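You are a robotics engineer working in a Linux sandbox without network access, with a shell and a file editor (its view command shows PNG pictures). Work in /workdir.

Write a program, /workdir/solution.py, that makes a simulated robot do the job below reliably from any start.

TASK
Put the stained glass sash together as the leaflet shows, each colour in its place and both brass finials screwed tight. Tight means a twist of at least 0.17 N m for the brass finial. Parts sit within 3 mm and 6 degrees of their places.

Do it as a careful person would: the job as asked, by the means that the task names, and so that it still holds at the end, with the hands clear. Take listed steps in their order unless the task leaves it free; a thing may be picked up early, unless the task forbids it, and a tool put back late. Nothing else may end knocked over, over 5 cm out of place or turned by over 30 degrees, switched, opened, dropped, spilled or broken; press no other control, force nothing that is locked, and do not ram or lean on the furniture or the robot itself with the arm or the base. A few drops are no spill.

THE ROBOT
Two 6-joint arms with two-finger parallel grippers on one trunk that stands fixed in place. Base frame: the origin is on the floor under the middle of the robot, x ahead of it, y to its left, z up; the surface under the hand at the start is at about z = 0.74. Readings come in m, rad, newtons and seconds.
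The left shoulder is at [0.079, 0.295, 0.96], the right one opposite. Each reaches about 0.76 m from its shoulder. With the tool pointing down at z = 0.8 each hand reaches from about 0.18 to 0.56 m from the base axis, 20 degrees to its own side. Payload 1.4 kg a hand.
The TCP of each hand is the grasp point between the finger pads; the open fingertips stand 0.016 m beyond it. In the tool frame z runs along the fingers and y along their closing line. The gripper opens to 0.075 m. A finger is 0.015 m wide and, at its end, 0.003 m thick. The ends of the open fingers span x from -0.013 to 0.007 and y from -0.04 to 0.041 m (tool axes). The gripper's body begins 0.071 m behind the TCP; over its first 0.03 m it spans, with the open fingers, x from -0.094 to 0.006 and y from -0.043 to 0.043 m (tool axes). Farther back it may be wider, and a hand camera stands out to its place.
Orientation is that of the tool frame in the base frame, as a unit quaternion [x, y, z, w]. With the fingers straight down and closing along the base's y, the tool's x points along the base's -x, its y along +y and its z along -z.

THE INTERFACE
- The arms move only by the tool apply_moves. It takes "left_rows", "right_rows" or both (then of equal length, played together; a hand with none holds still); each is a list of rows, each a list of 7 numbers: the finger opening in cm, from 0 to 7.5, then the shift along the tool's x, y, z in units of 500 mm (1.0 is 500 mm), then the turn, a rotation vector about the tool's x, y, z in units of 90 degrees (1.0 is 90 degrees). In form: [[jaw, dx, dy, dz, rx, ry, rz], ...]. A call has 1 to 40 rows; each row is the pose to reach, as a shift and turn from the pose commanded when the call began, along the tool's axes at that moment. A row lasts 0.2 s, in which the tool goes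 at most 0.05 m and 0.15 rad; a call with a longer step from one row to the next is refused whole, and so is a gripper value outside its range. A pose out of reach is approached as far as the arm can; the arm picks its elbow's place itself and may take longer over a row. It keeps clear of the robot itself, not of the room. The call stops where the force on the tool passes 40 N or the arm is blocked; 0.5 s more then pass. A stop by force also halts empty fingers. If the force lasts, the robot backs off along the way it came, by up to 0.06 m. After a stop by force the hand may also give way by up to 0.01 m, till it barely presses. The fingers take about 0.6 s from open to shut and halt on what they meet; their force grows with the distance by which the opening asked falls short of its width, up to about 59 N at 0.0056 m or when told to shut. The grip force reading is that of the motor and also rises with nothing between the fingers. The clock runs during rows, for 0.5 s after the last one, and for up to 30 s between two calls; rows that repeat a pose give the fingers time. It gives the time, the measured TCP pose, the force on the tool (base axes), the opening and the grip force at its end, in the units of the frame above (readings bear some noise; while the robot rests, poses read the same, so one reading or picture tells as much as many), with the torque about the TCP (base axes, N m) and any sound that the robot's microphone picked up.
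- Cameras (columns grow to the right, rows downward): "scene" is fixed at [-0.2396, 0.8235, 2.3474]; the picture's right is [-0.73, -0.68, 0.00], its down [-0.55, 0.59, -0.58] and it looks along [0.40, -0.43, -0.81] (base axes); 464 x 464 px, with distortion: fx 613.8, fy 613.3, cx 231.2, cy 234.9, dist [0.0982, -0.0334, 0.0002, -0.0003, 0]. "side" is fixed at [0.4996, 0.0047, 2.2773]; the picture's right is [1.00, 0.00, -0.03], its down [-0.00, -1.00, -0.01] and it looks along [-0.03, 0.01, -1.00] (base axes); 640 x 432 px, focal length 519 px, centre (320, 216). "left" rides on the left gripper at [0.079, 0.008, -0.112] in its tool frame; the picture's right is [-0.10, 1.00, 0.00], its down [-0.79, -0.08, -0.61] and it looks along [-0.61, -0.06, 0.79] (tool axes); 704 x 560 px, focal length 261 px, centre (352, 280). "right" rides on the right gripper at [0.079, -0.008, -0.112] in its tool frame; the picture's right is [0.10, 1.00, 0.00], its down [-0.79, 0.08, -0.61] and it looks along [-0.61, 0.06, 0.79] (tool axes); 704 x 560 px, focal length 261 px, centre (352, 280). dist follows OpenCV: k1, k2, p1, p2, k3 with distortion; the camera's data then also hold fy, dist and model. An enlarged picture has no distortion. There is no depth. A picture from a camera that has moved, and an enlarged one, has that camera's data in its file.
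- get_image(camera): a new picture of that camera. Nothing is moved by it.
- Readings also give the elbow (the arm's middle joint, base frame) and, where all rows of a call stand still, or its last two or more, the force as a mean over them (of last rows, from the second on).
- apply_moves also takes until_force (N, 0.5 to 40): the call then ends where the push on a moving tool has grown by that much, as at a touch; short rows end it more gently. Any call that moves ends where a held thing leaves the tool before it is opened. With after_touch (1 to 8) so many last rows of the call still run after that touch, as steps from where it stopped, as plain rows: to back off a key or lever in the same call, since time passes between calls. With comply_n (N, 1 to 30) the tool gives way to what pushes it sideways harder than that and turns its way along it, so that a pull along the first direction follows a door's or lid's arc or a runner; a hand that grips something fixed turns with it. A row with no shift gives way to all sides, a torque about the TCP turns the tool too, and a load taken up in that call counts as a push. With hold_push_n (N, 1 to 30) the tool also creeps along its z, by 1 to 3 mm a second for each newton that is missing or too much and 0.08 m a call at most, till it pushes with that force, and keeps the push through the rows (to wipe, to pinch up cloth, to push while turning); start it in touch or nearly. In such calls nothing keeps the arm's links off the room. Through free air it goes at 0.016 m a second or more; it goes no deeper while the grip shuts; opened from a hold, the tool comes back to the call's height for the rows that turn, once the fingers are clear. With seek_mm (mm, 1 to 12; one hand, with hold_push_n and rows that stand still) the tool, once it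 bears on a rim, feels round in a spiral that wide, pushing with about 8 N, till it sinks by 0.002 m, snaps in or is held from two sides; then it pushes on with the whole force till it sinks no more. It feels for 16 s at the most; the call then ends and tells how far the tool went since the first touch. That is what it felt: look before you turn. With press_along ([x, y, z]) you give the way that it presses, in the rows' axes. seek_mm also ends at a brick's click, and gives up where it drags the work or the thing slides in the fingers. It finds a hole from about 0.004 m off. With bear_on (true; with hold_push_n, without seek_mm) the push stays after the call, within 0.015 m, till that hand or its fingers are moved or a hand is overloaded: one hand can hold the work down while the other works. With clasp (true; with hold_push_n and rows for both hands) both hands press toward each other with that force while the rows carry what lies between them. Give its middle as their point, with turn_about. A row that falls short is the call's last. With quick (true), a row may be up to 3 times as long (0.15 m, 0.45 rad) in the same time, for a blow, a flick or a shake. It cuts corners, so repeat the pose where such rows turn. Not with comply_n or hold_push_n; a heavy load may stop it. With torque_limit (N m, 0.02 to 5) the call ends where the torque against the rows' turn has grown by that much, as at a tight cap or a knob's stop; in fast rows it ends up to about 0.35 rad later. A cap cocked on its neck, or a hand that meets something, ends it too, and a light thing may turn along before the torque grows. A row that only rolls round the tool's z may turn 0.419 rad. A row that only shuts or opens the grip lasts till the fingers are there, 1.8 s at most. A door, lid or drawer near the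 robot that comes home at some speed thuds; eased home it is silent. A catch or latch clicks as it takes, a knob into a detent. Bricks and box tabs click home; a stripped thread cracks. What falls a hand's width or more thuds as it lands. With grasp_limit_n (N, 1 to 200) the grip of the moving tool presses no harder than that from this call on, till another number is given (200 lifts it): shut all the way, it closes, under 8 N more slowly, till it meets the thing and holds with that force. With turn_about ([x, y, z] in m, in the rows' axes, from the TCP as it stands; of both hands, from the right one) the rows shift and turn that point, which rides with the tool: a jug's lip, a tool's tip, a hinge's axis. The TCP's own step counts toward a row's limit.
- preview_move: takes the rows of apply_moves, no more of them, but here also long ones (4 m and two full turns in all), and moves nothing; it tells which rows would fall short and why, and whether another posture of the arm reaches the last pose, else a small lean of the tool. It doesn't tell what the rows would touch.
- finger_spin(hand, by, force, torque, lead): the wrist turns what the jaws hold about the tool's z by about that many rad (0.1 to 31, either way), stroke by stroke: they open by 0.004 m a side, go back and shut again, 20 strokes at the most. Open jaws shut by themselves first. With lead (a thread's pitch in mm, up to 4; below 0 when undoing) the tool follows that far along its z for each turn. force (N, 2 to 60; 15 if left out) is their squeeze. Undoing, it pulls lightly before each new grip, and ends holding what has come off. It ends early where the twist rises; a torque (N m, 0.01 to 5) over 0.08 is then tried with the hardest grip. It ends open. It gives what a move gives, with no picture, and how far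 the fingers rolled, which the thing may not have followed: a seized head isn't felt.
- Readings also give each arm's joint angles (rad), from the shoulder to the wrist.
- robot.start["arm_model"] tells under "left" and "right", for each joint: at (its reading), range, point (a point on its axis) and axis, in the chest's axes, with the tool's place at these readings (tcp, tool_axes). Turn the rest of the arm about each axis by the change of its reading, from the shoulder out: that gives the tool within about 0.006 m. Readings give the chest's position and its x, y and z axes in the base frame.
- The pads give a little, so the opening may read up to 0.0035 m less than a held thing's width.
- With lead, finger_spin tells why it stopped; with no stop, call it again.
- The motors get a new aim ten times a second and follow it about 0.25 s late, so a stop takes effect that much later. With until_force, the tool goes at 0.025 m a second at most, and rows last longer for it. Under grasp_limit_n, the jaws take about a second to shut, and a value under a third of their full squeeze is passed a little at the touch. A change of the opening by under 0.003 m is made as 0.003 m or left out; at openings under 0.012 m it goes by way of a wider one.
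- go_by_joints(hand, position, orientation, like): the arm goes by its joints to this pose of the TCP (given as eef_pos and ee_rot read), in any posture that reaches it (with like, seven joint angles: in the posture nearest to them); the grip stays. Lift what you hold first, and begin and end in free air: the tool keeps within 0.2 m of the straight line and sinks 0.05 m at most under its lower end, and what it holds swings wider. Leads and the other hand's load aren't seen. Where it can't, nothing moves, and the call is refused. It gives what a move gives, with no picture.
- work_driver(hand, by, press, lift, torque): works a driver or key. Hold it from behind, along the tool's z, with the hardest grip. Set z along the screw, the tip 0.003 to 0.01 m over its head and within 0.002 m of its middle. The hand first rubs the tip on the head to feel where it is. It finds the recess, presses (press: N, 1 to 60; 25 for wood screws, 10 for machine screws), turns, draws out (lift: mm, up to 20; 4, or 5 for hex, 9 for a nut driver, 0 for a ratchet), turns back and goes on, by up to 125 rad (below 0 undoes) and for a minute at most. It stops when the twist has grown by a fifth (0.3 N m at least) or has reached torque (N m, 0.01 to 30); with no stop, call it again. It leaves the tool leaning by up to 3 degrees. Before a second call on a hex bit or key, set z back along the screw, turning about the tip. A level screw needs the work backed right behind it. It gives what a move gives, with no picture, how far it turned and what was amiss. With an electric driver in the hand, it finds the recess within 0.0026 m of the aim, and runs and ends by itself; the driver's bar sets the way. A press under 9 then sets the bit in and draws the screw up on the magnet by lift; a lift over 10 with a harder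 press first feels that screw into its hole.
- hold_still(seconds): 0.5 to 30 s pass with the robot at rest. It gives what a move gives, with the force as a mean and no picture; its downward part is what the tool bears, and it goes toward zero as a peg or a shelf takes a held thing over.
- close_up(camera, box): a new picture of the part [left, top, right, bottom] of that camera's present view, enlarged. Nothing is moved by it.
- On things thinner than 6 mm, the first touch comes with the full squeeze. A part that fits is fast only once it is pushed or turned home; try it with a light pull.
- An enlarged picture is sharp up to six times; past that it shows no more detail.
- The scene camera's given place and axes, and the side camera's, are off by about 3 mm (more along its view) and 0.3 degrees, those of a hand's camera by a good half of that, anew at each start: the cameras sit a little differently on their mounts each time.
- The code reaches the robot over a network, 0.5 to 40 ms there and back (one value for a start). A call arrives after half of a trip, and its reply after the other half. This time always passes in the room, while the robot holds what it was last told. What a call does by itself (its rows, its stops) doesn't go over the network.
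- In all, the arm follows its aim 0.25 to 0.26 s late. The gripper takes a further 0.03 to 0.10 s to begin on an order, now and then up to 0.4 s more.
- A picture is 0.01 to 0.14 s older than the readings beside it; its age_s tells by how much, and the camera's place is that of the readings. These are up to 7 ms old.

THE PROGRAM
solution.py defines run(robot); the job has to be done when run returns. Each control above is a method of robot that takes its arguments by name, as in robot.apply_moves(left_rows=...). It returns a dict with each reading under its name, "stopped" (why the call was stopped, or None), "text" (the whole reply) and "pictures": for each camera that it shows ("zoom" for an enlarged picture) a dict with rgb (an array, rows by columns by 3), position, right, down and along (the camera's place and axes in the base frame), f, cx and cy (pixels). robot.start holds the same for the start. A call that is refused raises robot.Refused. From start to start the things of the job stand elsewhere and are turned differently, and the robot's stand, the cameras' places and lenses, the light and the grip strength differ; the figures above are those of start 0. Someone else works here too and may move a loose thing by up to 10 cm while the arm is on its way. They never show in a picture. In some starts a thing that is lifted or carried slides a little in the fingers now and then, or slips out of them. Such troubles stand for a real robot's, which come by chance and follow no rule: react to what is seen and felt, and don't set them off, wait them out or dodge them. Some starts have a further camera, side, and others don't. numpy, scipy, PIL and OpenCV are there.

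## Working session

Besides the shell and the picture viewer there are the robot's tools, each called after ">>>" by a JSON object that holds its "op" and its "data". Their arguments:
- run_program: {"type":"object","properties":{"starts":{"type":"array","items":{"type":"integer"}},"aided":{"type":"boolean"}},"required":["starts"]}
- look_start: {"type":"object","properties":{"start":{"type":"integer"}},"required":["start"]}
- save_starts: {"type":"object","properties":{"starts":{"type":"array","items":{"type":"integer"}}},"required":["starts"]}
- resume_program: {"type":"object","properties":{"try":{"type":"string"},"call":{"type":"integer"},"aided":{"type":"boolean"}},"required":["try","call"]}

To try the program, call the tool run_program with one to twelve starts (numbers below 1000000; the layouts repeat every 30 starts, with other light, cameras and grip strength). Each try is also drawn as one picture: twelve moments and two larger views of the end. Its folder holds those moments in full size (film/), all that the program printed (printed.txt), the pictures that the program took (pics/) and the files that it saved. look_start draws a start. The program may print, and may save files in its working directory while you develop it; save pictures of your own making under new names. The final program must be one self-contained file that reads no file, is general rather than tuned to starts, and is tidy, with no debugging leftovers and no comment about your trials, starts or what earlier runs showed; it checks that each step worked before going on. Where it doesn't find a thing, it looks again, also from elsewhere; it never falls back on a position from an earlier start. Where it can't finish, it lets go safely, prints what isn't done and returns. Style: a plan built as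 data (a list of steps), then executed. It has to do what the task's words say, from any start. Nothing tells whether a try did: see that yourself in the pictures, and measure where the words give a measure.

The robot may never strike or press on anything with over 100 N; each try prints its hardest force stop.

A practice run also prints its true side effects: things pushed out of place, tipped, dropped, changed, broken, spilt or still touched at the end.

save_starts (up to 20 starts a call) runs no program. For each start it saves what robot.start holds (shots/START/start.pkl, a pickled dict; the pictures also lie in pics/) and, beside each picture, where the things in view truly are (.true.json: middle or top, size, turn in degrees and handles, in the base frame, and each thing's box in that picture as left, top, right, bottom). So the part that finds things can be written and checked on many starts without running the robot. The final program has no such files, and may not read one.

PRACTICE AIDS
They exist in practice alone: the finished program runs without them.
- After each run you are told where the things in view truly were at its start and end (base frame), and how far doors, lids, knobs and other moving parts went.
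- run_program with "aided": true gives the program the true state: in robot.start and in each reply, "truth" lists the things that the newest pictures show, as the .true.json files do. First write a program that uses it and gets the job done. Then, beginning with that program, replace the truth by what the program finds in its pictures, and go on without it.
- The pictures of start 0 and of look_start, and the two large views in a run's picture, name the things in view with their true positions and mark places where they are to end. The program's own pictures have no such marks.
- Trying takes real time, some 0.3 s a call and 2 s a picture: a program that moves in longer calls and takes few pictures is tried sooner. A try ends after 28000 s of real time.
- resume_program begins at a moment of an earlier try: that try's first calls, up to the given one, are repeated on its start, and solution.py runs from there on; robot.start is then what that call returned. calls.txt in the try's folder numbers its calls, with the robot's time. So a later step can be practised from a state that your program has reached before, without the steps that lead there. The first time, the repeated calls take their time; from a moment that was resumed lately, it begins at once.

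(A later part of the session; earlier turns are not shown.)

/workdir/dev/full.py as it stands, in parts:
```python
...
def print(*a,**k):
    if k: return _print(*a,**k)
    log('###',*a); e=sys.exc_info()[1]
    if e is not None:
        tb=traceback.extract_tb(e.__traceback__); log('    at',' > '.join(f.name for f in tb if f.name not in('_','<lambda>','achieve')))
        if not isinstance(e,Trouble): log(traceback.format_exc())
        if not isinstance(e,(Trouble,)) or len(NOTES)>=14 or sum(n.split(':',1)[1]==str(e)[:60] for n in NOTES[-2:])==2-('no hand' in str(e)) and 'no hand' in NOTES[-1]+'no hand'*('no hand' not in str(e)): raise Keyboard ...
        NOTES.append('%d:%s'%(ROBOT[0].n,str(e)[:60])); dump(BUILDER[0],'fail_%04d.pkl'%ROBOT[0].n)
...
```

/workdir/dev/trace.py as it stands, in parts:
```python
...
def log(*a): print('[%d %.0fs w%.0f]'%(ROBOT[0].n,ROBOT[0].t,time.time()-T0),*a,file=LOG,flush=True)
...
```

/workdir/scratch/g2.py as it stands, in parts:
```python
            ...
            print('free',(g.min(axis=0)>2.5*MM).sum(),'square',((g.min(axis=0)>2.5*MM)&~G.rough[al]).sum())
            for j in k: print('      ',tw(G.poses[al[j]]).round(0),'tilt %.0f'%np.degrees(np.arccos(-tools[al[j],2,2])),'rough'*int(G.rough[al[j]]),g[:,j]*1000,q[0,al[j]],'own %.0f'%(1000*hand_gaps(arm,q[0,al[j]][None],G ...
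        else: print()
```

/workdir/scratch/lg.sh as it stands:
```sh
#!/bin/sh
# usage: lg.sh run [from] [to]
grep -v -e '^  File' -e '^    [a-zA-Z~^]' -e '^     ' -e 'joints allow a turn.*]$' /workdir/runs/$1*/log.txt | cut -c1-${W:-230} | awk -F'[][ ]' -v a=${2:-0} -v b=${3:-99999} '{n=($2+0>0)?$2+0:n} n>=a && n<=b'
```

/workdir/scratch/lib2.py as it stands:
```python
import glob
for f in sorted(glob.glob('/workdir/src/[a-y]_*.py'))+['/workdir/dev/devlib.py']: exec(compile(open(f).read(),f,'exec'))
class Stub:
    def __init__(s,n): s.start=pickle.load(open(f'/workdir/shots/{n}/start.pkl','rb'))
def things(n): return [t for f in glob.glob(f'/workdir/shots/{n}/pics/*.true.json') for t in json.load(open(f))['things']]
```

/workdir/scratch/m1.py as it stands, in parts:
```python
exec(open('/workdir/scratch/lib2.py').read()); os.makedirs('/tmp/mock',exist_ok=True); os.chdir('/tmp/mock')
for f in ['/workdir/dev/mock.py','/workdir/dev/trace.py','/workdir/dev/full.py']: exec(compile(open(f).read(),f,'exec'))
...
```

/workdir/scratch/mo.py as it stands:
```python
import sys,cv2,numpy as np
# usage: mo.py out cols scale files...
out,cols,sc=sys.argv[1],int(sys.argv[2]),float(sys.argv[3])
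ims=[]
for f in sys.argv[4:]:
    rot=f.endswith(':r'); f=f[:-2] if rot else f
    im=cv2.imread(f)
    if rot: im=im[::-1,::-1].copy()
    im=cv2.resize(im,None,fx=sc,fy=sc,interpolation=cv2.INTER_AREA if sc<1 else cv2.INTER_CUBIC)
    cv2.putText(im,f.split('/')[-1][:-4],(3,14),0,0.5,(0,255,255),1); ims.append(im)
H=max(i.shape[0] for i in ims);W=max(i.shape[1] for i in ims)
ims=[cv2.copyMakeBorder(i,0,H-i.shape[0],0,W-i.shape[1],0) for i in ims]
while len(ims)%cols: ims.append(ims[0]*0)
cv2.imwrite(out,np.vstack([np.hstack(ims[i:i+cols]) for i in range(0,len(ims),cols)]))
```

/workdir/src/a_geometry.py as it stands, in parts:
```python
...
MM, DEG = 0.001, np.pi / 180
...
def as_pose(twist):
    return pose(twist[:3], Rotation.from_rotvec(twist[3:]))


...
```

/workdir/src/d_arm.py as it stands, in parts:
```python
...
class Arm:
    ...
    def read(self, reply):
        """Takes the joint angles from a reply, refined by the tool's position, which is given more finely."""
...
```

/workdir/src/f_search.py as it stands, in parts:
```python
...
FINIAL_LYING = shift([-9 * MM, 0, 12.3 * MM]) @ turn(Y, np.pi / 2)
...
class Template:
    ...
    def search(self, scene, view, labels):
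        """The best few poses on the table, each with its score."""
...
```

View /tmp/m.png

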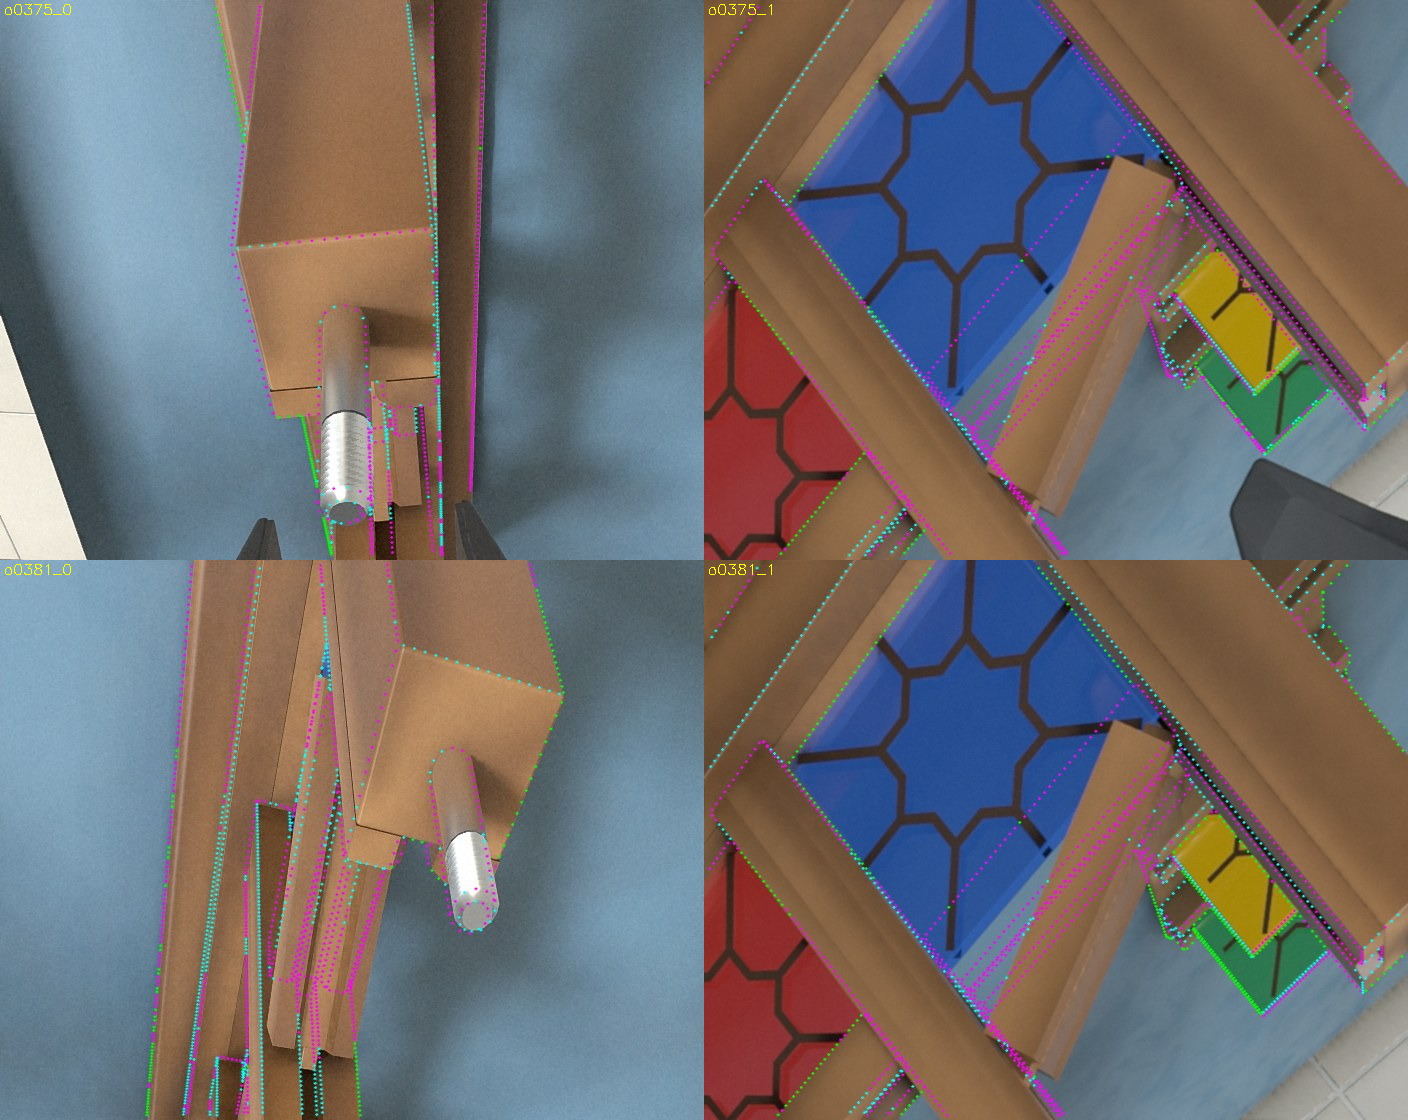

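```bash
cd /workdir; W=250 sh scratch/lg.sh 030_start135 68 100 | head -32; echo; W=250 sh scratch/lg.sh 030_start197 36 144 | grep -v overview | head -60; ls runs/030_start135 runs/030_start197 | grep '^o0' | tr '\n' ' '
```

```text
[73 179s w750]   look r head rail 0.68 d[ 0.  -0.1  0.   0.   0.  -0.1]
[73 179s w750]   down at (34,-50,-86)
[73 179s w750] CARRY finial to (40,37,-94)
[73 179s w750] take finial left hand grasp [ -9.  -4.  15. -70.  42. -33.] rough at [ 55.1 -13.1  75.2]
[75 186s w760]   look l finial 0.42/0.42/0.42/0.42 d[ 0.   0.2  0.2 -0.   0.   0. ]
[77 189s w767]   look l finial 0.38/0.38/0.38/0.38 d[ 0.   0.1  0.1  0.  -0.  -0. ]
[78 191s w768]   settle 0 [ 0.31  1.1  -0.89] -> [ 0.31  1.1  -0.89] [ 0.06 -0.02 -0.01]
[80 194s w770] ### Couldn't bring the frame and the parts in reach yet: the finial isn't where it was.
[80 194s w770]     at prepare > carry > take
[86 203s w784]   LOST lr finial 0.00/0.00/0.00/0.00 d[0. 0. 0. 0. 0. 0.]
[88 208s w789]  overview left hand 0.60 ['finial']
[89 208s w791]   prove finial False [ 51. -11.] 28 22 28 21
[90 208s w794]   prove finial False [ 53. -12.] 33 22 28 16
[91 208s w796]   prove finial False [ 51. -11.] 31 21 28 14
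[92 208s w798]   prove finial False [ 52. -12.] 25 22 28 13
[94 216s w802]  overview right hand 0.60 ['finial']
[95 216s w805]   prove finial False [ 51. -11.] 23 23 11 22
[96 216s w807]   prove finial False [ 51. -11.] 23 25 21 28
[98 220s w811]  overview left hand 0.59 ['finial']
[99 220s w817]   prove finial False [ 51. -11.] 24 24 29 20
[100 220s w820]   prove finial False [ 52. -10.] 25 24 31 22

[42 90s w431] TASK 1 bring the frame and the parts in reach
[42 90s w467] site (33,-0,80) bad 0 2s croL heaR finL~ fraL
[42 90s w467] CARRY cross bar to (42,42,-99)
[42 90s w467] take cross bar left hand grasp [  23.   -0.   23. -176.    0.   39.]  at [54.9  1.1 74.7]
[44 104s w487]   LOST l cross bar 0.00/0.00/0.00/0.01 d[0. 0. 0. 0. 0. 0.]
[44 104s w487] ### Couldn't bring the frame and the parts in reach yet: the cross bar isn't where it was.
[44 104s w487]     at prepare > carry > take > locate
[47 112s w502]   LOST lr cross bar 0.00/0.00/0.00/0.00 d[0. 0. 0. 0. 0. 0.]
[52 125s w535]   prove cross bar False [ 67. -20.] 7 9 7 11 5 20 11 6 11 9 17 9
[55 131s w563]   prove cross bar False [64. -8.] 12 9 11 9 11 9 12 8 16 7 10 7
[56 131s w572]   prove cross bar False [ 67. -22.] 0 0 0 17 24 27 19 19 14 18 23 23
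[59 139s w584]   prove cross bar True [62. -4.] 63 31 [623.18 -42.55 747.  ] [ 0. -0.  1.]
[59 139s w590] site (33,-0,80) bad 0 2s croL~ heaR finL~ fraL
[59 139s w590] CARRY cross bar to (40,46,-156)
[59 139s w590] take cross bar left hand grasp [ 11.   4.  19. 154.  27. -72.] rough at [62.3 -4.3 74.7]
[62 151s w599]   look l cross bar 0.60 d[ 2.  -0.4 -0.  -0.  -0.   0.5]
[64 153s w601]   look l cross bar 0.54 d[ 0.1  0.1  0.  -0.  -0.   0.1]
[65 154s w602]   settle 0 [-0.04 -0.89 -0.77] -> [-0.04 -0.89 -0.77] [-0.1  -0.11  0.22]
[66 156s w603]   width 18.6 force 56
[74 174s w632]   look l cross bar 0.57 d[-1.8 -0.6  0.   0.  -0.   0.2]
[74 174s w632]   down at (40,46,-135)
[74 174s w642] site (33,-0,80) bad 0 2s heaR finL~ fraL
[74 174s w642] CARRY head rail to (40,-46,-154)
[74 174s w642] take head rail right hand grasp [  -1.    0.   22. -180.    0.    0.]  at [31.1 -3.7 75. ]
[76 182s w648]   look r head rail 0.67 d[ 0.7  1.2 -0.  -0.  -0.   0.2]
[78 184s w651]   look r head rail 0.68 d[ 0.2 -0.1 -0.   0.   0.   0.2]
[79 185s w652]   settle 0 [ 0.81 -0.77  0.05] -> [ 0.81 -0.77  0.05] [ 0.11 -0.11 -0.03]
[80 186s w653]   width 29.4 force 55
[83 194s w668]   look r head rail 0.69 d[ 0.1  0.  -0.1 -0.   0.   0. ]
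[88 200s w677]   look r head rail 0.69 d[-0.2  0.2  0.  -0.   0.  -0.2]
[88 200s w677]   down at (40,-46,-155)
[88 200s w677] CARRY finial to (32,57,-67)
[88 200s w677] take finial left hand grasp [  -8.   -5.   17. -100.   28.  -36.] rough at [66.5  1.6 75.2]
[90 208s w686]   look l finial 0.44/0.44/0.43/0.43 d[-0.  -0.  -0.2  0.6 -0.   0. ]
[92 210s w689]   look l finial 0.33/0.37/0.35/0.42 d[ 0.   3.3  0.7 -0.5 -0.  -0. ]
[93 212s w690]   settle 0 [-1.06 -0.52 -0.02] -> [-1.06 -0.52 -0.02] [0.16 0.   0.03]
[95 214s w692] ### Couldn't bring the frame and the parts in reach yet: the finial isn't where it was.
[95 214s w692]     at prepare > carry > take
[101 223s w703]   LOST lr finial 0.01/0.01/0.01/0.01 d[0. 0. 0. 0. 0. 0.]
[110 240s w739]   prove finial False [65.  4.] 35 25 30 24
[111 240s w743]   prove finial True [67.  5.] 35 30 40 22 [649.66  36.23 750.58] [-1.    0.01  0.03]
[111 240s w749] site (33,-0,80) bad 0 2s finL~ fraL
[111 240s w749] CARRY finial to (31,57,-45)
[111 240s w749] take finial left hand grasp [ -9.  -4.  17. -97.  35. -45.] rough at [65.   3.6 75.1]
[113 249s w758]   LOST l finial 0.07/0.08/0.05/0.09 d[0. 0. 0. 0. 0. 0.]
[113 249s w758] ### Couldn't bring the frame and the parts in reach yet: the finial isn't where it was.
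[113 249s w758]     at prepare > carry > take > locate
[117 256s w769]   LOST lr finial 0.12/0.11/0.11/0.06 d[0. 0. 0. 0. 0. 0.]
[126 271s w788]   prove finial False [65.  4.] 34 25 14 25
[127 271s w790]   prove finial False [67.  4.] 34 26 23 25
[128 271s w792]   prove finial False [65.  3.] 34 22 18 19
[133 280s w806]   prove finial False [65.  3.] 31 24 27 25
[134 280s w808]   prove finial False [65.  3.] 29 23 22 25
[137 285s w815]   prove finial False [65.  4.] 33 17 27 15
[138 285s w818]   prove finial False [66.  2.] 31 17 27 18
[139 285s w820]   prove finial False [65.  4.] 33 15 31 14
[142 291s w829]   prove finial True [65.  3.] 38 21 35 17 [648.1   34.13 752.5 ] [-1. -0. -0.]
[142 291s w835] site (33,-0,80) bad 0 2s finL~ fraL
[142 291s w835] CARRY finial to (34,53,-67)
[142 291s w835] take finial left hand grasp [ -9.  -5.  16. -85.  35. -35.] rough at [64.8  3.4 75.2]
o0086_0.jpg o0086_1.jpg o0044_0.jpg o0047_0.jpg o0047_1.jpg o0101_0.jpg o0101_1.jpg o0113_0.jpg o0117_0.jpg o0117_1.jpg o0144_0.jpg 
```

```bash
cd /workdir; ls runs/030_start135/pics | sed -n '30,50p' | tr '\n' ' '; grep -n "^7[6-9]\|^8[01]" runs/030_start135/calls.txt | cut -c1-200; python scratch/mo.py /tmp/m.png 3 0.7 runs/030_start135/p0089.jpg runs/030_start135/p0095.jpg runs/030_start135/p0099.jpg runs/030_start197/p0111.jpg runs/030_start197/o0113_0.jpg runs/030_start197/o0144_0.jpg
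```

```text
018_zoom.png 019_zoom.json 019_zoom.png 020_zoom.json 020_zoom.png 021_zoom.json 021_zoom.png 022_zoom.json 022_zoom.png 023_zoom.json 023_zoom.png 025_zoom.json 025_zoom.png 028_right.json 028_right.png 029_zoom.json 029_zoom.png 031_zoom.json 031_zoom.png 032_zoom.json 032_zoom.png 76:76 188.6 s apply_moves
77:77 188.6 s close_up
78:78 191.4 s apply_moves
79:79 192.5 s apply_moves
80:80 193.7 s apply_moves
81:81 194.4 s apply_moves
```

View /tmp/m.png

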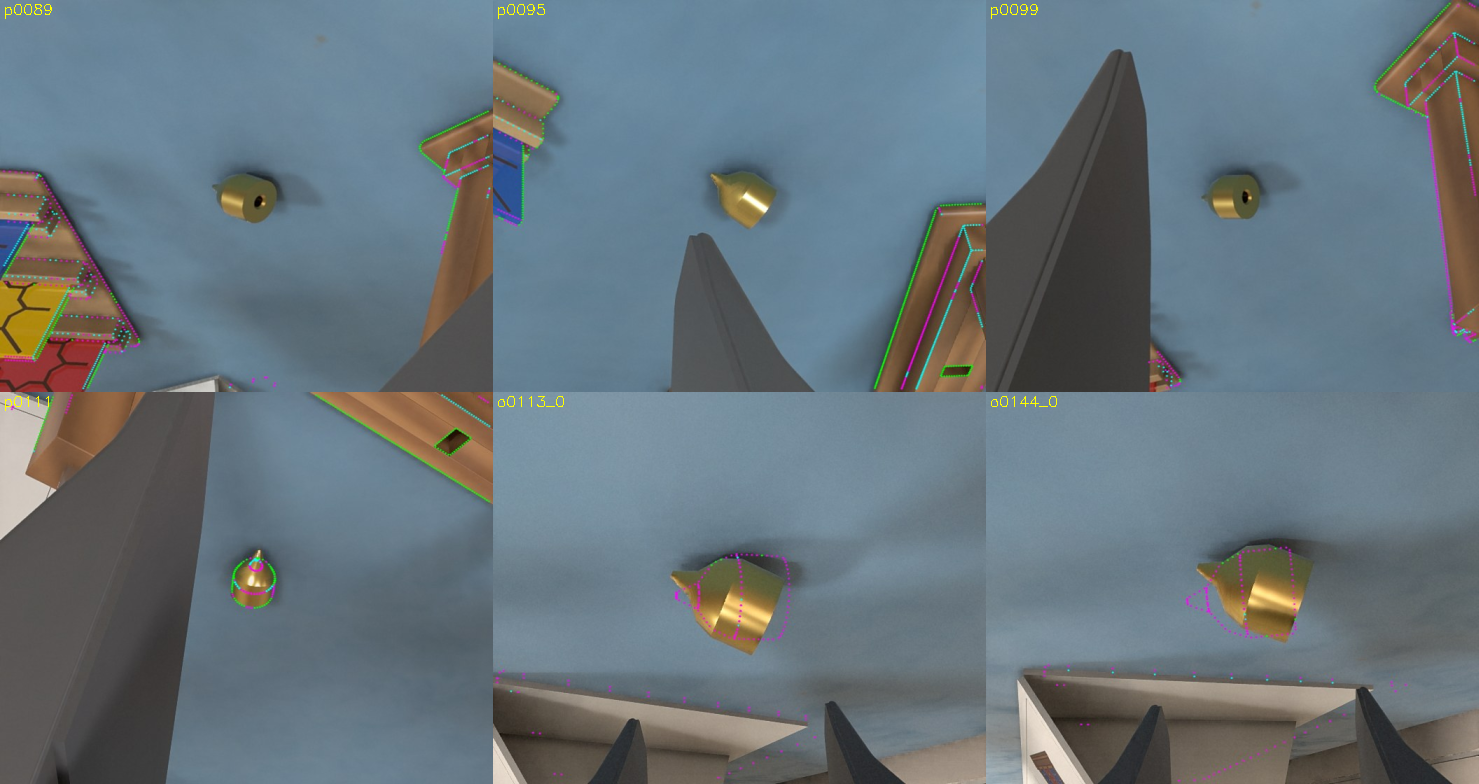

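```bash
cd /workdir; cat > scratch/fg.py <<'EOF'
exec(open('/workdir/scratch/lib2.py').read())
import re
for f in sorted(glob.glob('/workdir/runs/0[23]*/log.txt')):
    L=open(f).read().split('\n')
    for i,l in enumerate(L):
        if 'take finial' in l and 'rough' in l:
            t=np.array(re.search(r'grasp \[(.*?)\]',l).group(1).split(),float); G=FINIAL_LYING@as_pose(t*np.repeat([MM,DEG],3))
            y,z=G[:3,1],G[:3,2]; nxt=[x for x in L[i+1:i+14] if 'width' in x or '###' in x or 'down at' in x or 'LOST' in x][:3]
            print(f.split('/')[3],'askew %.0f'%np.degrees(np.arcsin(abs(y[0]))),'tilt %.0f'%np.degrees(np.arccos(-z[2])),'towards nose' if z[0]>0 else 'towards base','cam %s'%('up' if G[2,0]>0 else 'down'),[re.sub(r'\[.*?\]','',x)[-42:].strip() for x in nxt])
EOF
python scratch/fg.py | cut -c1-220 | tail -40
```

```text
021_start60 askew 15 tilt 35 towards base cam down ['width 23.6 force 59', 'down at (37,-47,-144)', 'width 23.8 force 60']
021_start61 askew 15 tilt 30 towards nose cam down ['width 23.0 force 54', 'down at (39,-4,44)', 'width 23.8 force 54']
023_start101 askew 15 tilt 45 towards nose cam down ['width 23.5 force 54', 'down at (41,-30,-14)', 'width 23.5 force 54']
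023_start110 askew 30 tilt 40 towards nose cam down ['LOST r finial 0.00/0.01/0.01 d', "reach yet: the finial isn't where it was.", 'LOST lr finial 0.00/0.00/0.00 d']
023_start110 askew 30 tilt 50 towards nose cam down ['width 26.7 force 59', 'down at (43,-22,13)', 'width 19.8 force 12']
023_start117 askew 75 tilt 50 towards nose cam down ['width 31.3 force 54', 'down at (44,-7,-60)', 'width 23.4 force 54']
023_start99 askew 90 tilt 0 towards nose cam down ['yet: the finial stands a little elsewhere.', 'width 23.5 force 52', 'down at (45,13,19)']
023_start99 askew 14 tilt 10 towards nose cam down ['width 23.5 force 52', 'down at (45,13,19)', 'width 23.8 force 52']
025_start131 askew 15 tilt 20 towards nose cam up ['width 22.9 force 54', 'down at (31,-11,-228)', 'width 23.9 force 54']
025_start141 askew 15 tilt 20 towards nose cam up ['width 23.0 force 60', '6 mm yet: the left hand finds no free way.']
025_start141 askew 15 tilt 20 towards nose cam up ['width 23.8 force 60', '6 mm yet: the left hand finds no free way.']
025_start141 askew 15 tilt 25 towards nose cam up ['width 23.5 force 60', '6 mm yet: the left hand finds no free way.']
025_start141 askew 15 tilt 25 towards nose cam up ['width 23.0 force 60', '6 mm yet: the left hand finds no free way.']
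025_start141 askew 15 tilt 25 towards nose cam up ['width 23.8 force 60', '6 mm yet: the left hand finds no free way.']
025_start143 askew 90 tilt 45 towards base cam down ['width 31.4 force 51', 'down at (39,47,-220)', 'width 25.9 force 51']
025_start143 askew 15 tilt 45 towards nose cam down ['width 25.9 force 51', 'down at (50,-3,-61)', 'width 23.8 force 51']
026_start159 askew 90 tilt 0 towards nose cam down ['LOST l finial 0.00/0.00/0.00/0.00 d', "reach yet: the finial isn't where it was.", 'LOST lr finial 0.00/0.00/0.00/0.00 d']
026_start167 askew 75 tilt 30 towards nose cam down ['width 32.5 force 55', 'down at (43,43,-125)', 'width 26.8 force 55']
026_start169 askew 15 tilt 10 towards base cam up ['LOST l finial 0.00/0.00/0.00/0.03 d', "reach yet: the finial isn't where it was.", 'LOST lr finial 0.05/0.05/0.06/0.08 d']
026_start169 askew 15 tilt 25 towards nose cam down ['LOST l finial 0.00/0.00/0.00/0.00 d', "reach yet: the finial isn't where it was.", 'LOST l finial 0.00/0.00/0.00/0.00 d']
026_start169 askew 15 tilt 30 towards base cam down ['LOST l finial 0.00/0.00/0.00/0.00 d', "reach yet: the finial isn't where it was."]
030_start135 askew 75 tilt 40 towards nose cam down ["reach yet: the finial isn't where it was.", 'LOST lr finial 0.00/0.00/0.00/0.00 d']
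030_start169 askew 90 tilt 20 towards base cam down ['width 31.3 force 51', 'down at (45,41,-249)', 'width 19.8 force 12']
030_start190 askew 76 tilt 40 towards base cam down ['width 31.8 force 52', 'LOST l finial 0.20/0.19/0.21/0.21 d', "reach yet: the finial isn't where it was."]
030_start191 askew 15 tilt 40 towards base cam down ['width 26.0 force 54', 'down at (30,-9,-90)', 'width 23.2 force 54']
030_start191 askew 15 tilt 20 towards base cam up ['width 23.8 force 54', 'down at (42,-25,-54)', 'width 23.8 force 54']
030_start197 askew 75 tilt 50 towards base cam down ["reach yet: the finial isn't where it was.", 'LOST lr finial 0.01/0.01/0.01/0.01 d']
030_start197 askew 76 tilt 40 towards base cam down ['LOST l finial 0.07/0.08/0.05/0.09 d', "reach yet: the finial isn't where it was.", 'LOST lr finial 0.12/0.11/0.11/0.06 d']
030_start197 askew 90 tilt 45 towards base cam down ['LOST l finial 0.06/0.05/0.06/0.07 d', "reach yet: the finial isn't where it was."]
030_start200 askew 30 tilt 40 towards nose cam down ['width 27.4 force 58', 'down at (34,-25,-76)', 'width 19.8 force 13']
030_start207 askew 90 tilt 50 towards nose cam down ['width 31.3 force 54', 'down at (45,7,22)', 'width 26.9 force 54']
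```

```bash
cd /workdir; W=260 sh scratch/lg.sh 030_start205 236 256 | head -24; echo ...; W=260 sh scratch/lg.sh 030_start205 290 304 | head -14; echo ...; W=260 sh scratch/lg.sh 030_start205 489 516 | head -24; ls runs/030_start205 | grep '^o0' | tr '\n' ' '
```

```text
[237 450s w1002]   look r red pane 0.52/0.64/0.52/0.65/0.64/0.65/0.66/0.49 d[ 0.6 -0.1 -1.9 -0.  -1.4  0. ]; frame 0.28/0.26/0.28/0.27/0.26/0.26/0.27/0.24 d[-1.5 -0.1  0.   0.  -0.   0. ]
[239 460s w1013]   settle 2 [1.1  0.21 1.74] -> [0.61 0.54 0.67] [-0.11 -0.24  0.19]
[247 469s w1025]   enter False (-0.3 0.6 139.3) (-0.5 0.6 139.3) (-0.5 0.6 139.3) (-0.5 0.6 139.3) (0.1 -0.3 137.2) (-1.2 -0.7 134.7) (1.0 -0.9 134.2) (1.2 -1.5 133.7) P(3.4 -0.6 134.2) P(-2.8 -3.7 132.9) P(3.7 -1.1 133.7) P(-4.5 -6.4 132.8) [-1.6  1.1 -0.8]
[249 470s w1041]   LOST r red pane 0.65/0.65/0.65/0.65/0.65/0.65/0.52/0.48 d[ 0. -0.  0.  0.  0.  0.]; frame 0.17/0.17/0.17/0.17/0.17/0.17/0.17/0.17 d[0. 0. 0. 0. 0. 0.]
[249 470s w1041] ### Couldn't set in the red pane at 0 mm yet: the frame isn't where it was.
[249 470s w1041]     at install > transfer > insert > locate
[255 490s w1072]   look rl red pane 0.60 d[ 0.7  0.1  4.2 -0.2  1.9 -0. ]; rack 0.61 d[ 0.4 -3.3 -0.   0.   0.   0. ]
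...
[290 540s w1142]   look r red pane 0.64 d[-0.3 -0.1  0.1  0.1  0.1  0. ]; frame 0.62 d[-0.2 -0.2  0.   0.   0.   0. ]
[294 545s w1147]   settle 4 [-0.72  2.77 -7.41] -> [0.35 0.56 0.01] [-0.04 -0.01  0.24]
[295 545s w1151]   look r red pane 0.65 d[-0.3 -0.  -0.9 -0.1 -0.4 -0.2]; frame 0.72 d[ 0.3 -0.1  0.  -0.  -0.   0.1]
[297 548s w1155]   settle 2 [ -0.11   0.38 -11.49] -> [ 0.26  0.17 -1.4 ] [-0.16 -0.1   0.2 ]
[301 552s w1161]   enter False (-0.2 0.3 142.4) (-0.2 0.3 141.4) (-0.2 0.3 141.4) (-0.2 0.3 141.4) (-0.1 0.1 138.9) (-0.3 0.4 135.9) (0.1 0.1 136.0) (0.1 0.0 135.6) [-0.2 -0.5 -0.1]
[303 554s w1193]   LOST r red pane 0.65/0.66/0.65/0.66/0.66/0.66/0.66/0.45 d[-0.  0.  0.  0.  0.  0.]; frame 0.21/0.20/0.21/0.20/0.20/0.20/0.20/0.20 d[0. 0. 0. 0. 0. 0.]
[303 554s w1193] ### Couldn't set in the red pane at 0 mm yet: the frame isn't where it was.
[303 554s w1193]     at install > transfer > insert > locate
...
[491 864s w1689]   look r cross bar 0.63 d[-0.1  0.   0.  -0.  -0.   0.1]
[493 866s w1693]   LOST r cross bar -1.00/-1.00/-1.00/-1.00 d[ 0.  0. -0.  0.  0.  0.]
[493 866s w1693] ### Couldn't set in the cross bar at 87.4 mm yet: the cross bar isn't where it was.
[493 866s w1693]     at install > transfer > take > locate
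[499 876s w1701]   look lr cross bar 0.54 d[0.2 0.1 0.  0.  0.  0. ]
[499 876s w1701] take cross bar right hand grasp [   5.   -0.   23. -176.    0.   39.]  at [43.6 10.9 74.7]
[502 882s w1707]   look r cross bar 0.65 d[-0.1 -0.1  0.  -0.  -0.  -0.1]
[504 884s w1710]   LOST r cross bar -1.00/-1.00/-1.00/-1.00 d[0. 0. 0. 0. 0. 0.]
[504 884s w1710] ### Couldn't set in the cross bar at 87.4 mm yet: the cross bar isn't where it was.
[504 884s w1710]     at install > transfer > take > locate
[510 893s w1719]   look lr cross bar 0.53 d[0.1 0.  0.  0.  0.  0. ]
[510 893s w1719] take cross bar right hand grasp [   5.   -0.   23. -176.    0.   39.]  at [43.6 10.9 74.7]
[513 899s w1724]   look r cross bar 0.66 d[-0.1 -0.   0.  -0.  -0.  -0. ]
[515 901s w1726]   LOST r cross bar -1.00/-1.00/-1.00/-1.00 d[0. 0. 0. 0. 0. 0.]
[515 901s w1726] ### Couldn't set in the cross bar at 87.4 mm yet: the cross bar isn't where it was.
[515 901s w1726]     at install > transfer > take > locate
[515 901s w1726] Traceback (most recent call last):
<run_path>.Lost: the cross bar isn't where it was

During handling of the above exception, another exception occurred:

Traceback (most recent call last):
KeyboardInterrupt

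o0249_0.jpg o0303_0.jpg o0493_0.jpg o0504_0.jpg o0515_0.jpg 
```

```bash
cd /workdir; python scratch/mo.py /tmp/m.png 3 0.7 runs/030_start205/o0249_0.jpg runs/030_start205/o0303_0.jpg runs/030_start205/o0493_0.jpg; W=260 sh scratch/lg.sh 030_start205 215 237 | head; grep -c "look [lr] .*frame" runs/030_*/log.txt
```

```text
[216 423s w952]   look r red pane 0.64 d[-0.1  0.  -0.  -0.   0.1 -0.1]
[221 428s w956]   settle 4 [2.95 1.16 1.93] -> [ 3.46 -0.9   4.27] [ 0.06 -0.82 -0.14]
[222 429s w957]   width 3.0 force 50
[225 436s w968]   look r red pane 0.62 d[-1.  -0.1  1.   0.2  0.2 -0. ]; frame 0.62 d[-0.3  0.2  0.   0.   0.   0. ]
[226 439s w971]   settle 1 [-1.49 -1.64 -4.05] -> [-0.18 -0.55  0.27] [-0.08 -0.24  0.36]
[227 439s w973]   look r red pane 0.64 d[-0.2 -0.1 -0.8 -0.2 -0.4 -0.1]; frame 0.70 d[ 0.1 -0.2  0.   0.  -0.   0.1]
[231 444s w981]   settle 4 [ -0.01  -0.68 -11.06] -> [0.36 1.39 0.51] [-0.12 -0.31  0.07]
[235 448s w987]   enter False (-0.7 0.5 139.7) (-1.1 -0.1 138.9) (-0.1 0.5 139.8) (-1.4 0.4 139.5) (0.9 -1.5 134.1) (0.3 -1.1 134.7) (1.6 -2.6 134.3) P(4.7 -2.2 135.1) [-0.7 -1.2  0.1]
[237 450s w1002]   look r red pane 0.52/0.64/0.52/0.65/0.64/0.65/0.66/0.49 d[ 0.6 -0.1 -1.9 -0.  -1.4  0. ]; frame 0.28/0.26/0.28/0.27/0.26/0.26/0.27/0.24 d[-1.5 -0.1  0.   0.  -0.   0. ]
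runs/030_start135/log.txt:0
runs/030_start169/log.txt:7
runs/030_start172/log.txt:13
runs/030_start183/log.txt:34
runs/030_start190/log.txt:17
runs/030_start191/log.txt:10
runs/030_start194/log.txt:18
runs/030_start197/log.txt:0
runs/030_start200/log.txt:11
runs/030_start205/log.txt:13
runs/030_start207/log.txt:11
runs/030_start209/log.txt:15
```

View /tmp/m.png

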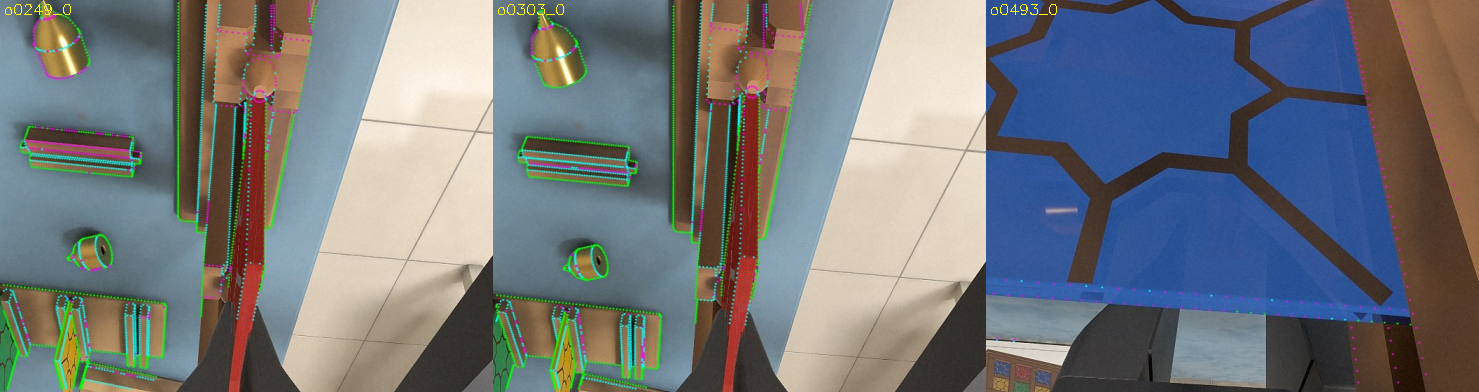

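```bash
cd /workdir; for r in 025 026 030; do echo $r single $(cat runs/${r}_*/log.txt | grep -c "look [lr] .*; frame") both $(cat runs/${r}_*/log.txt | grep -c "look [lr][lr] .*; frame"); cat runs/${r}_*/log.txt | grep "look [lr] .*; frame" | sed 's/.*look . //; s/ 0\..*//' | sort | uniq -c | tr '\n' ';'; echo; done; W=300 sh scratch/lg.sh 030_start183 455 560 | cut -c1-300 | head -60
```

```text
025 single 0 both 594

026 single 0 both 252

030 single 111 both 555
     22 cross bar;     52 green pane;     37 red pane;
[461 809s w1620]   enter False (0.4 0.2 71.5) (-0.2 0.0 68.0) (0.3 0.6 62.0) (-0.3 0.0 62.8) (-0.6 0.4 61.9) P(2.2 -0.1 61.8) P(-0.8 0.9 61.4) P(3.0 -0.8 61.2) P(-1.5 1.1 61.6) [-0.   0.4 -0.1]
[463 811s w1625]   look l green pane 0.66 d[ 0.3 -0.  -0.8  0.   0.2  0. ]; frame 0.70 d[ 0. -0.  0.  0.  0. -0.]
[464 812s w1627]   settle 1 [ 0.1   0.5  -0.83] -> [-0.18 -0.09 -0.06] [-0.43  0.09 -0.01]
[472 821s w1644]   enter False (0.1 -0.2 66.6) (-0.3 -0.4 65.0) (-0.2 -0.2 62.3) (-0.1 -0.2 62.1) (-0.4 0.1 61.3) P(2.3 -0.1 61.1) P(-1.2 0.5 61.1) P(2.6 -1.3 60.8) P(-2.4 0.7 61.4) [-0.2  0.5 -0. ]
[474 823s w1650]   look l green pane 0.65 d[-0.3 -0.  -0.9  0.   0.6 -0. ]; frame 0.70 d[ 0. -0.  0.  0.  0. -0.]
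[476 825s w1654]   settle 2 [0.62 0.86 1.63] -> [-0.19  0.07 -1.61] [ 0.18  0.09 -0.2 ]
[484 834s w1670]   enter False (0.5 -0.5 68.1) (0.6 -0.2 68.0) (0.6 -0.2 68.0) (0.6 -0.2 68.0) (0.3 0.3 64.5) (0.2 0.1 62.9) (-0.2 -0.3 62.0) (-0.2 -0.3 61.8) P(1.9 -0.3 61.0) P(-1.1 0.6 60.9) P(2.9 -0.6 60.3) P(-4.6 1.0 60.9) [ 0.1  0.9 -0.2]
[486 835s w1676]   look l green pane 0.67 d[ 0.8 -0.1 -0.7  0.  -0.2  0. ]; frame 0.69 d[ 0.3 -0.1  0.   0.   0.  -0. ]
[486 835s w1676]   settle 0 [-0.05  0.17 -0.03] -> [-0.05  0.17 -0.03] [-0.3  -0.04  0.3 ]
[494 846s w1696]   enter False (-0.7 -0.6 65.1) (-0.4 0.7 61.2) (-1.3 -0.2 61.1) (-0.9 0.3 60.8) P(1.1 0.6 59.8) P(-2.8 1.6 60.0) P(1.3 0.0 59.3) P(-4.8 1.4 60.1) [ 0.1  0.9 -0.4]
[496 847s w1702]   look l green pane 0.66 d[ 0.3 -0.  -0.7  0.   0.2 -0. ]; frame 0.71 d[-0.1  0.1  0.   0.   0.   0. ]
[500 851s w1708]   settle 4 [1.36 1.37 0.84] -> [-0.43  0.35 -0.43] [-0.1   0.   -0.18]
[508 859s w1725]   enter False (0.1 0.0 65.6) (-0.1 -0.2 65.4) (-0.4 0.1 65.4) (-0.3 0.2 65.6) (-0.1 0.2 63.4) (-0.7 1.4 60.5) (-1.5 1.2 60.2) (-0.9 0.8 60.6) P(0.7 0.7 59.5) P(-2.8 2.2 59.2) P(1.0 0.1 58.9) P(-4.8 2.5 59.7) [-0.   0.9 -0.2]
[510 861s w1730]   look l green pane 0.67 d[ 0.2 -0.  -0.7  0.   0.2  0. ]; frame 0.70 d[-0.   0.1  0.   0.   0.  -0. ]
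[511 862s w1733]   settle 1 [ 2.27  1.7  -0.08] -> [-0.03  0.22  0.06] [-0.1   0.25  0.09]
[519 870s w1748]   enter False (-0.2 -0.6 64.6) (-0.5 -1.0 63.1) (-1.1 -0.7 59.1) (-1.5 -1.3 58.9) (-1.2 -1.0 58.9) P(0.4 -0.8 59.0) P(-3.1 -0.1 59.1) P(1.3 -1.8 58.0) P(-5.0 0.1 59.0) [-0.2  1.2 -0.2]
[521 872s w1753]   look l green pane 0.65 d[-0.4 -0.  -0.8  0.   0.6 -0. ]; frame 0.68 d[ 0.4 -0.2  0.   0.   0.  -0. ]
[525 876s w1762]   settle 4 [1.65 2.5  0.67] -> [-0.37  2.01 -0.82] [0.53 0.05 0.21]
[534 885s w1784]   enter False (-1.3 0.1 65.1) (-0.8 -0.4 65.2) (-0.6 -0.3 65.3) (-0.6 -0.4 64.8) (-0.8 -1.3 59.4) (-1.1 -1.9 60.3) (-0.8 -1.5 59.0) (-0.5 -1.5 58.9) (-1.1 -3.1 58.9) P(0.1 -3.3 59.0) P(-3.3 -0.8 58.8) P(0.6 -2.7 58.0) P(-4.7 -0.7 59.0) [-0.4  1.1 -0.2]
[536 887s w1790]   look l green pane 0.66 d[ 0.  -0.  -0.9  0.   0.4 -0. ]; frame 0.68 d[ 0.1 -0.1  0.   0.   0.  -0. ]
[537 889s w1794]   settle 1 [-0.4  -0.34  0.37] -> [-0.15 -0.31  0.51] [-0.27 -0.1  -0.13]
[545 897s w1811]   enter True (-1.1 -0.1 63.5) (-1.2 0.7 61.3) (-1.3 0.5 59.7) (-2.2 -0.4 58.4) (-2.6 -0.5 58.6) (-2.5 -0.4 58.5) P(-0.1 -0.7 58.6) P(-3.9 1.3 58.2) P(0.6 -0.2 57.6) [-0.2 -0.4  0.1]
[547 901s w1820]   lower False G(-5.4 -6.0 59.1) P(-3.2 -5.5 60.2) [-3.9  2.8  0.1]
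[549 905s w1829]   look l green pane 0.66 d[-0.2 -0.  -0.8  0.   0.5 -0. ]; frame 0.70 d[-0.4  0.1 -0.   0.  -0.   0.1]
[549 905s w1829] ### Couldn't set in the green pane at 0 mm yet: the green pane doesn't go in.
[549 905s w1829]     at install > transfer > insert
[555 916s w1849]   look lr green pane 0.64 d[-2.7  0.5  8.9 -0.2 -2.5 -0.1]; rack 0.64 d[ 0.1 -0.5  0.   0.  -0.   0. ]
[559 922s w1856]   settle 4 [  2.53  -4.46 -23.3 ] -> [-4.79  0.79 -1.12] [ 0.06  0.73 -0.23]
```

```bash
cd /workdir; W=250 sh scratch/lg.sh 030_start183 430 461 | cut -c1-250 | head -22; echo ...; W=250 sh scratch/lg.sh 030_start183 560 790 | grep -v settle | cut -c1-200 | awk 'NR<16 || NR>30' | head -50
```

```text
[434 770s w1561]   look lr yellow pane 0.52 d[0.2 0.3 0.4 0.1 0.  0.1]
[434 770s w1561] TASK 11 set in the green pane at 0 mm
[434 770s w1561] take green pane left hand grasp [-16.   0.  70.   0. 170.   0.]  at [44.4 29.  77.8]
[437 780s w1570]   look l green pane 0.50 d[-0.1  0.3 -0.   0.3  0.   0.1]
[439 782s w1573]   look l green pane 0.47/0.47/0.48 d[-0.1  0.  -0.   0.1  0.   0. ]
[440 784s w1574]   settle 0 [-0.22 -0.48 -0.57] -> [-0.22 -0.48 -0.57] [ 0.07 -0.01  0.14]
[441 786s w1575]   width 3.0 force 60
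[444 791s w1586]   look l green pane 0.68 d[ 1.2  0.2 -0.2  0.2 -0.4  0.3]; frame 0.72 d[ 0. -0.  0.  0.  0. -0.]
[448 796s w1592]   settle 4 [ 0.04  1.42 -8.31] -> [-0.85 -0.49  0.29] [-0.23  0.12  0.08]
[449 796s w1595]   look l green pane 0.65 d[ 0.4 -0.1 -1.3 -0.1  0.2  0. ]; frame 0.71 d[-0. -0.  0. -0.  0. -0.]
[451 798s w1597]   settle 2 [-1.19  0.09  2.49] -> [-0.43  0.06  1.11] [-0.05 -0.2  -0.06]
[452 798s w1601]   look l green pane 0.65 d[ 0.3 -0.1 -0.9  0.   0.2 -0. ]; frame 0.70 d[-0.   0.1  0.  -0.   0.   0. ]
[454 802s w1606]   settle 2 [-0.53  0.52 -9.95] -> [0.01 0.21 0.64] [ 0.14 -0.01 -0.03]
[461 809s w1620]   enter False (0.4 0.2 71.5) (-0.2 0.0 68.0) (0.3 0.6 62.0) (-0.3 0.0 62.8) (-0.6 0.4 61.9) P(2.2 -0.1 61.8) P(-0.8 0.9 61.4) P(3.0 -0.8 61.2) P(-1.5 1.1 61.6) [-0.   0.4 -0.1]
...
[561 922s w1858]   look lr green pane 0.50 d[ 0.6 -0.   0.7 -0.1 -0.  -0.1]; rack 0.51 d[ 0.1  0.2 -0.   0.  -0.  -0. ]
[569 929s w1867]   enter True (-0.0 -3.0 17.4) (-0.5 0.5 18.5) (-0.0 3.4 19.7) (1.0 0.2 18.9) (0.8 -0.3 16.3) (-0.3 -0.5 12.7) (-0.1 -1.9 8.0) (0.1 -2.5 3.1) [-0.6 -0.1 -0.2]
[570 930s w1868]   lower True G(-0.9 -1.8 0.8) [-0.4  0.4  0.2]
[575 934s w1873]   look lr green pane 0.59 d[-0.8 -0.5  0.3 -0.  -0.   0.4]
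[575 934s w1874] take green pane left hand grasp [  15.   -0.   70. -178.    0.   23.]  at [44.3 29.1 77.8]
[578 946s w1882]   look l green pane 0.51 d[ 0.2 -0.1 -0.1 -0.3  0.  -0. ]
[580 948s w1884]   look l green pane 0.53 d[ 0.1 -0.1 -0.  -0.1  0.  -0. ]
[585 952s w1888]   width 3.0 force 60
[588 961s w1905]   look l green pane 0.68 d[-0.8 -0.3 -0.4 -0.3  0.2  0.3]; frame 0.71 d[0.3 0.2 0.  0.  0.  0. ]
[592 966s w1912]   look l green pane 0.65 d[-0.4  0.2 -1.   0.1 -0.3 -0.1]; frame 0.67 d[ 0.2 -0.1  0.   0.   0.  -0.1]
[595 968s w1916]   look l green pane 0.66 d[-0.3  0.  -0.8 -0.  -0.3 -0. ]; frame 0.70 d[-0.5 -0.1 -0.  -0.  -0.   0.1]
[605 980s w1937]   enter False (0.1 0.1 70.4) (-0.4 0.5 68.5) (-0.4 0.5 68.5) (-0.4 0.5 68.5) (-0.5 0.7 64.9) (-0.8 -0.4 63.5) (-1.2 -0.3 63.4) (-1.1 -1.2 62.7) P(2.3 -1.5 62.0) P(-2.4 1.9 62.1) P(2.6
[607 981s w1942]   look l green pane 0.66 d[-0.3  0.  -0.8 -0.  -0.2  0. ]; frame 0.70 d[ 0.2  0.1 -0.   0.   0.  -0. ]
[619 993s w1966]   enter False (0.6 -1.9 69.3) (-0.2 -1.4 68.1) (-0.2 -1.3 67.9) (0.6 -0.7 67.6) (0.3 -0.7 63.8) (-0.4 -0.9 62.8) (-0.7 -0.9 62.6) (-1.3 -0.5 61.9) P(1.4 -0.8 61.6) P(-1.6 0.3 61.7) P(
[621 995s w1971]   look l green pane 0.66 d[-0.3  0.  -0.7 -0.  -0.2  0. ]; frame 0.70 d[ 0. -0. -0.  0.  0. -0.]
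[709 1100s w2200]   look lr green pane 0.63 d[ 1.9 -0.2  7.6  0.4  2.9 -0.1]; rack 0.63 d[-0.3 -0.7  0.   0.  -0.   0.1]
[713 1104s w2208]   look lr green pane 0.62 d[ 0.  -0.1 -0.1 -0.   0.1  0.1]; rack 0.50 d[ 0.   0.1  0.   0.  -0.  -0. ]
[718 1108s w2215]   enter True (-0.4 -0.9 18.4) (-0.4 -0.9 18.4) (-0.4 -0.9 18.4) (-0.4 -0.9 18.4) (-0.4 -0.4 15.4) (-0.4 -0.5 12.2) (-0.5 -1.1 8.0) (-0.6 -0.8 4.8) [ 0.1  0.1 -0.1]
[719 1109s w2216]   lower True G(-0.2 0.5 0.5) [ 0.2 -0.   0.1]
[724 1112s w2221]   look lr green pane 0.63 d[ 0.3  0.9 -0.2  0.2 -0.1 -0. ]
[724 1112s w2221] take green pane left hand grasp [ 15.   0.  70.   0. 165.   0.]  at [44.2 29.1 77.8]
[727 1124s w2229]   look l green pane 0.49 d[-0.1  0.2 -0.   0.2  0.   0.1]
[729 1126s w2232]   look l green pane 0.49 d[-0.1  0.  -0.   0.1  0.   0. ]
[733 1130s w2235]   width 3.0 force 60
[736 1136s w2246]   look l green pane 0.69 d[ 0.9  0.1 -0.3  0.3 -0.4  0. ]; frame 0.69 d[-0.   0.4  0.   0.  -0.   0.1]
[741 1141s w2253]   look l green pane 0.67 d[ 0.2 -0.1 -1.1 -0.1  0.3  0.1]; frame 0.70 d[-0.1 -0.3 -0.  -0.  -0.  -0.1]
[751 1153s w2275]   enter False (1.2 -0.6 70.5) (-0.3 0.3 68.5) (-0.6 -0.2 66.6) (0.7 -0.7 63.7) (0.1 -0.8 63.3) (0.1 -0.5 62.9) P(2.9 -2.4 62.5) P(-0.3 -0.7 62.3) P(3.2 -3.4 61.8) P(-1.0 -0.8 62.1) [
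[753 1155s w2279]   look l green pane 0.66 d[ 0.2 -0.  -0.9  0.   0.2  0. ]; frame 0.69 d[ 0.  0. -0. -0.  0.  0.]
[763 1165s w2298]   enter False (-0.7 -0.7 68.3) (-0.7 -0.7 68.2) (-0.0 -0.2 68.1) (0.4 0.0 63.8) (-0.4 -0.2 62.9) (-0.5 -0.3 62.6) P(2.1 -0.9 61.9) P(-1.2 0.1 61.5) P(2.8 -1.1 61.1) P(-1.6 0.3 61.5) 
[765 1167s w2302]   look l green pane 0.68 d[ 0.2 -0.  -0.6  0.   0.1  0. ]; frame 0.69 d[ 0.2 -0.   0.  -0.   0.   0. ]
[776 1178s w2323]   enter False (-0.2 0.6 66.0) (-0.1 0.6 65.9) (0.7 -0.2 65.9) (0.2 0.4 63.4) (-0.0 0.1 62.3) (-0.0 0.1 62.4) (-0.2 -0.2 61.6) P(1.6 -0.9 61.4) P(-1.0 0.9 61.2) P(2.3 -0.3 60.8) P(-1.
[778 1180s w2328]   look l green pane 0.67 d[ 0.  -0.  -0.4  0.   0.2  0. ]; frame 0.69 d[-0.  0. -0. -0.  0. -0.]
[786 1187s w2339]   enter True (-0.1 -0.5 66.7) (-0.2 0.0 67.1) (-0.4 0.1 66.8) (-0.4 0.1 66.8) (-0.6 0.2 64.8) (-1.5 0.5 62.4) (-1.1 0.8 58.8) (-1.2 0.6 55.2) [ 0.2 -0.   0.1]
[788 1191s w2347]   lower True G(-0.6 -0.3 16.8) G(-0.3 -0.2 0.5) [-0.1 -0.1 -0.1]
```

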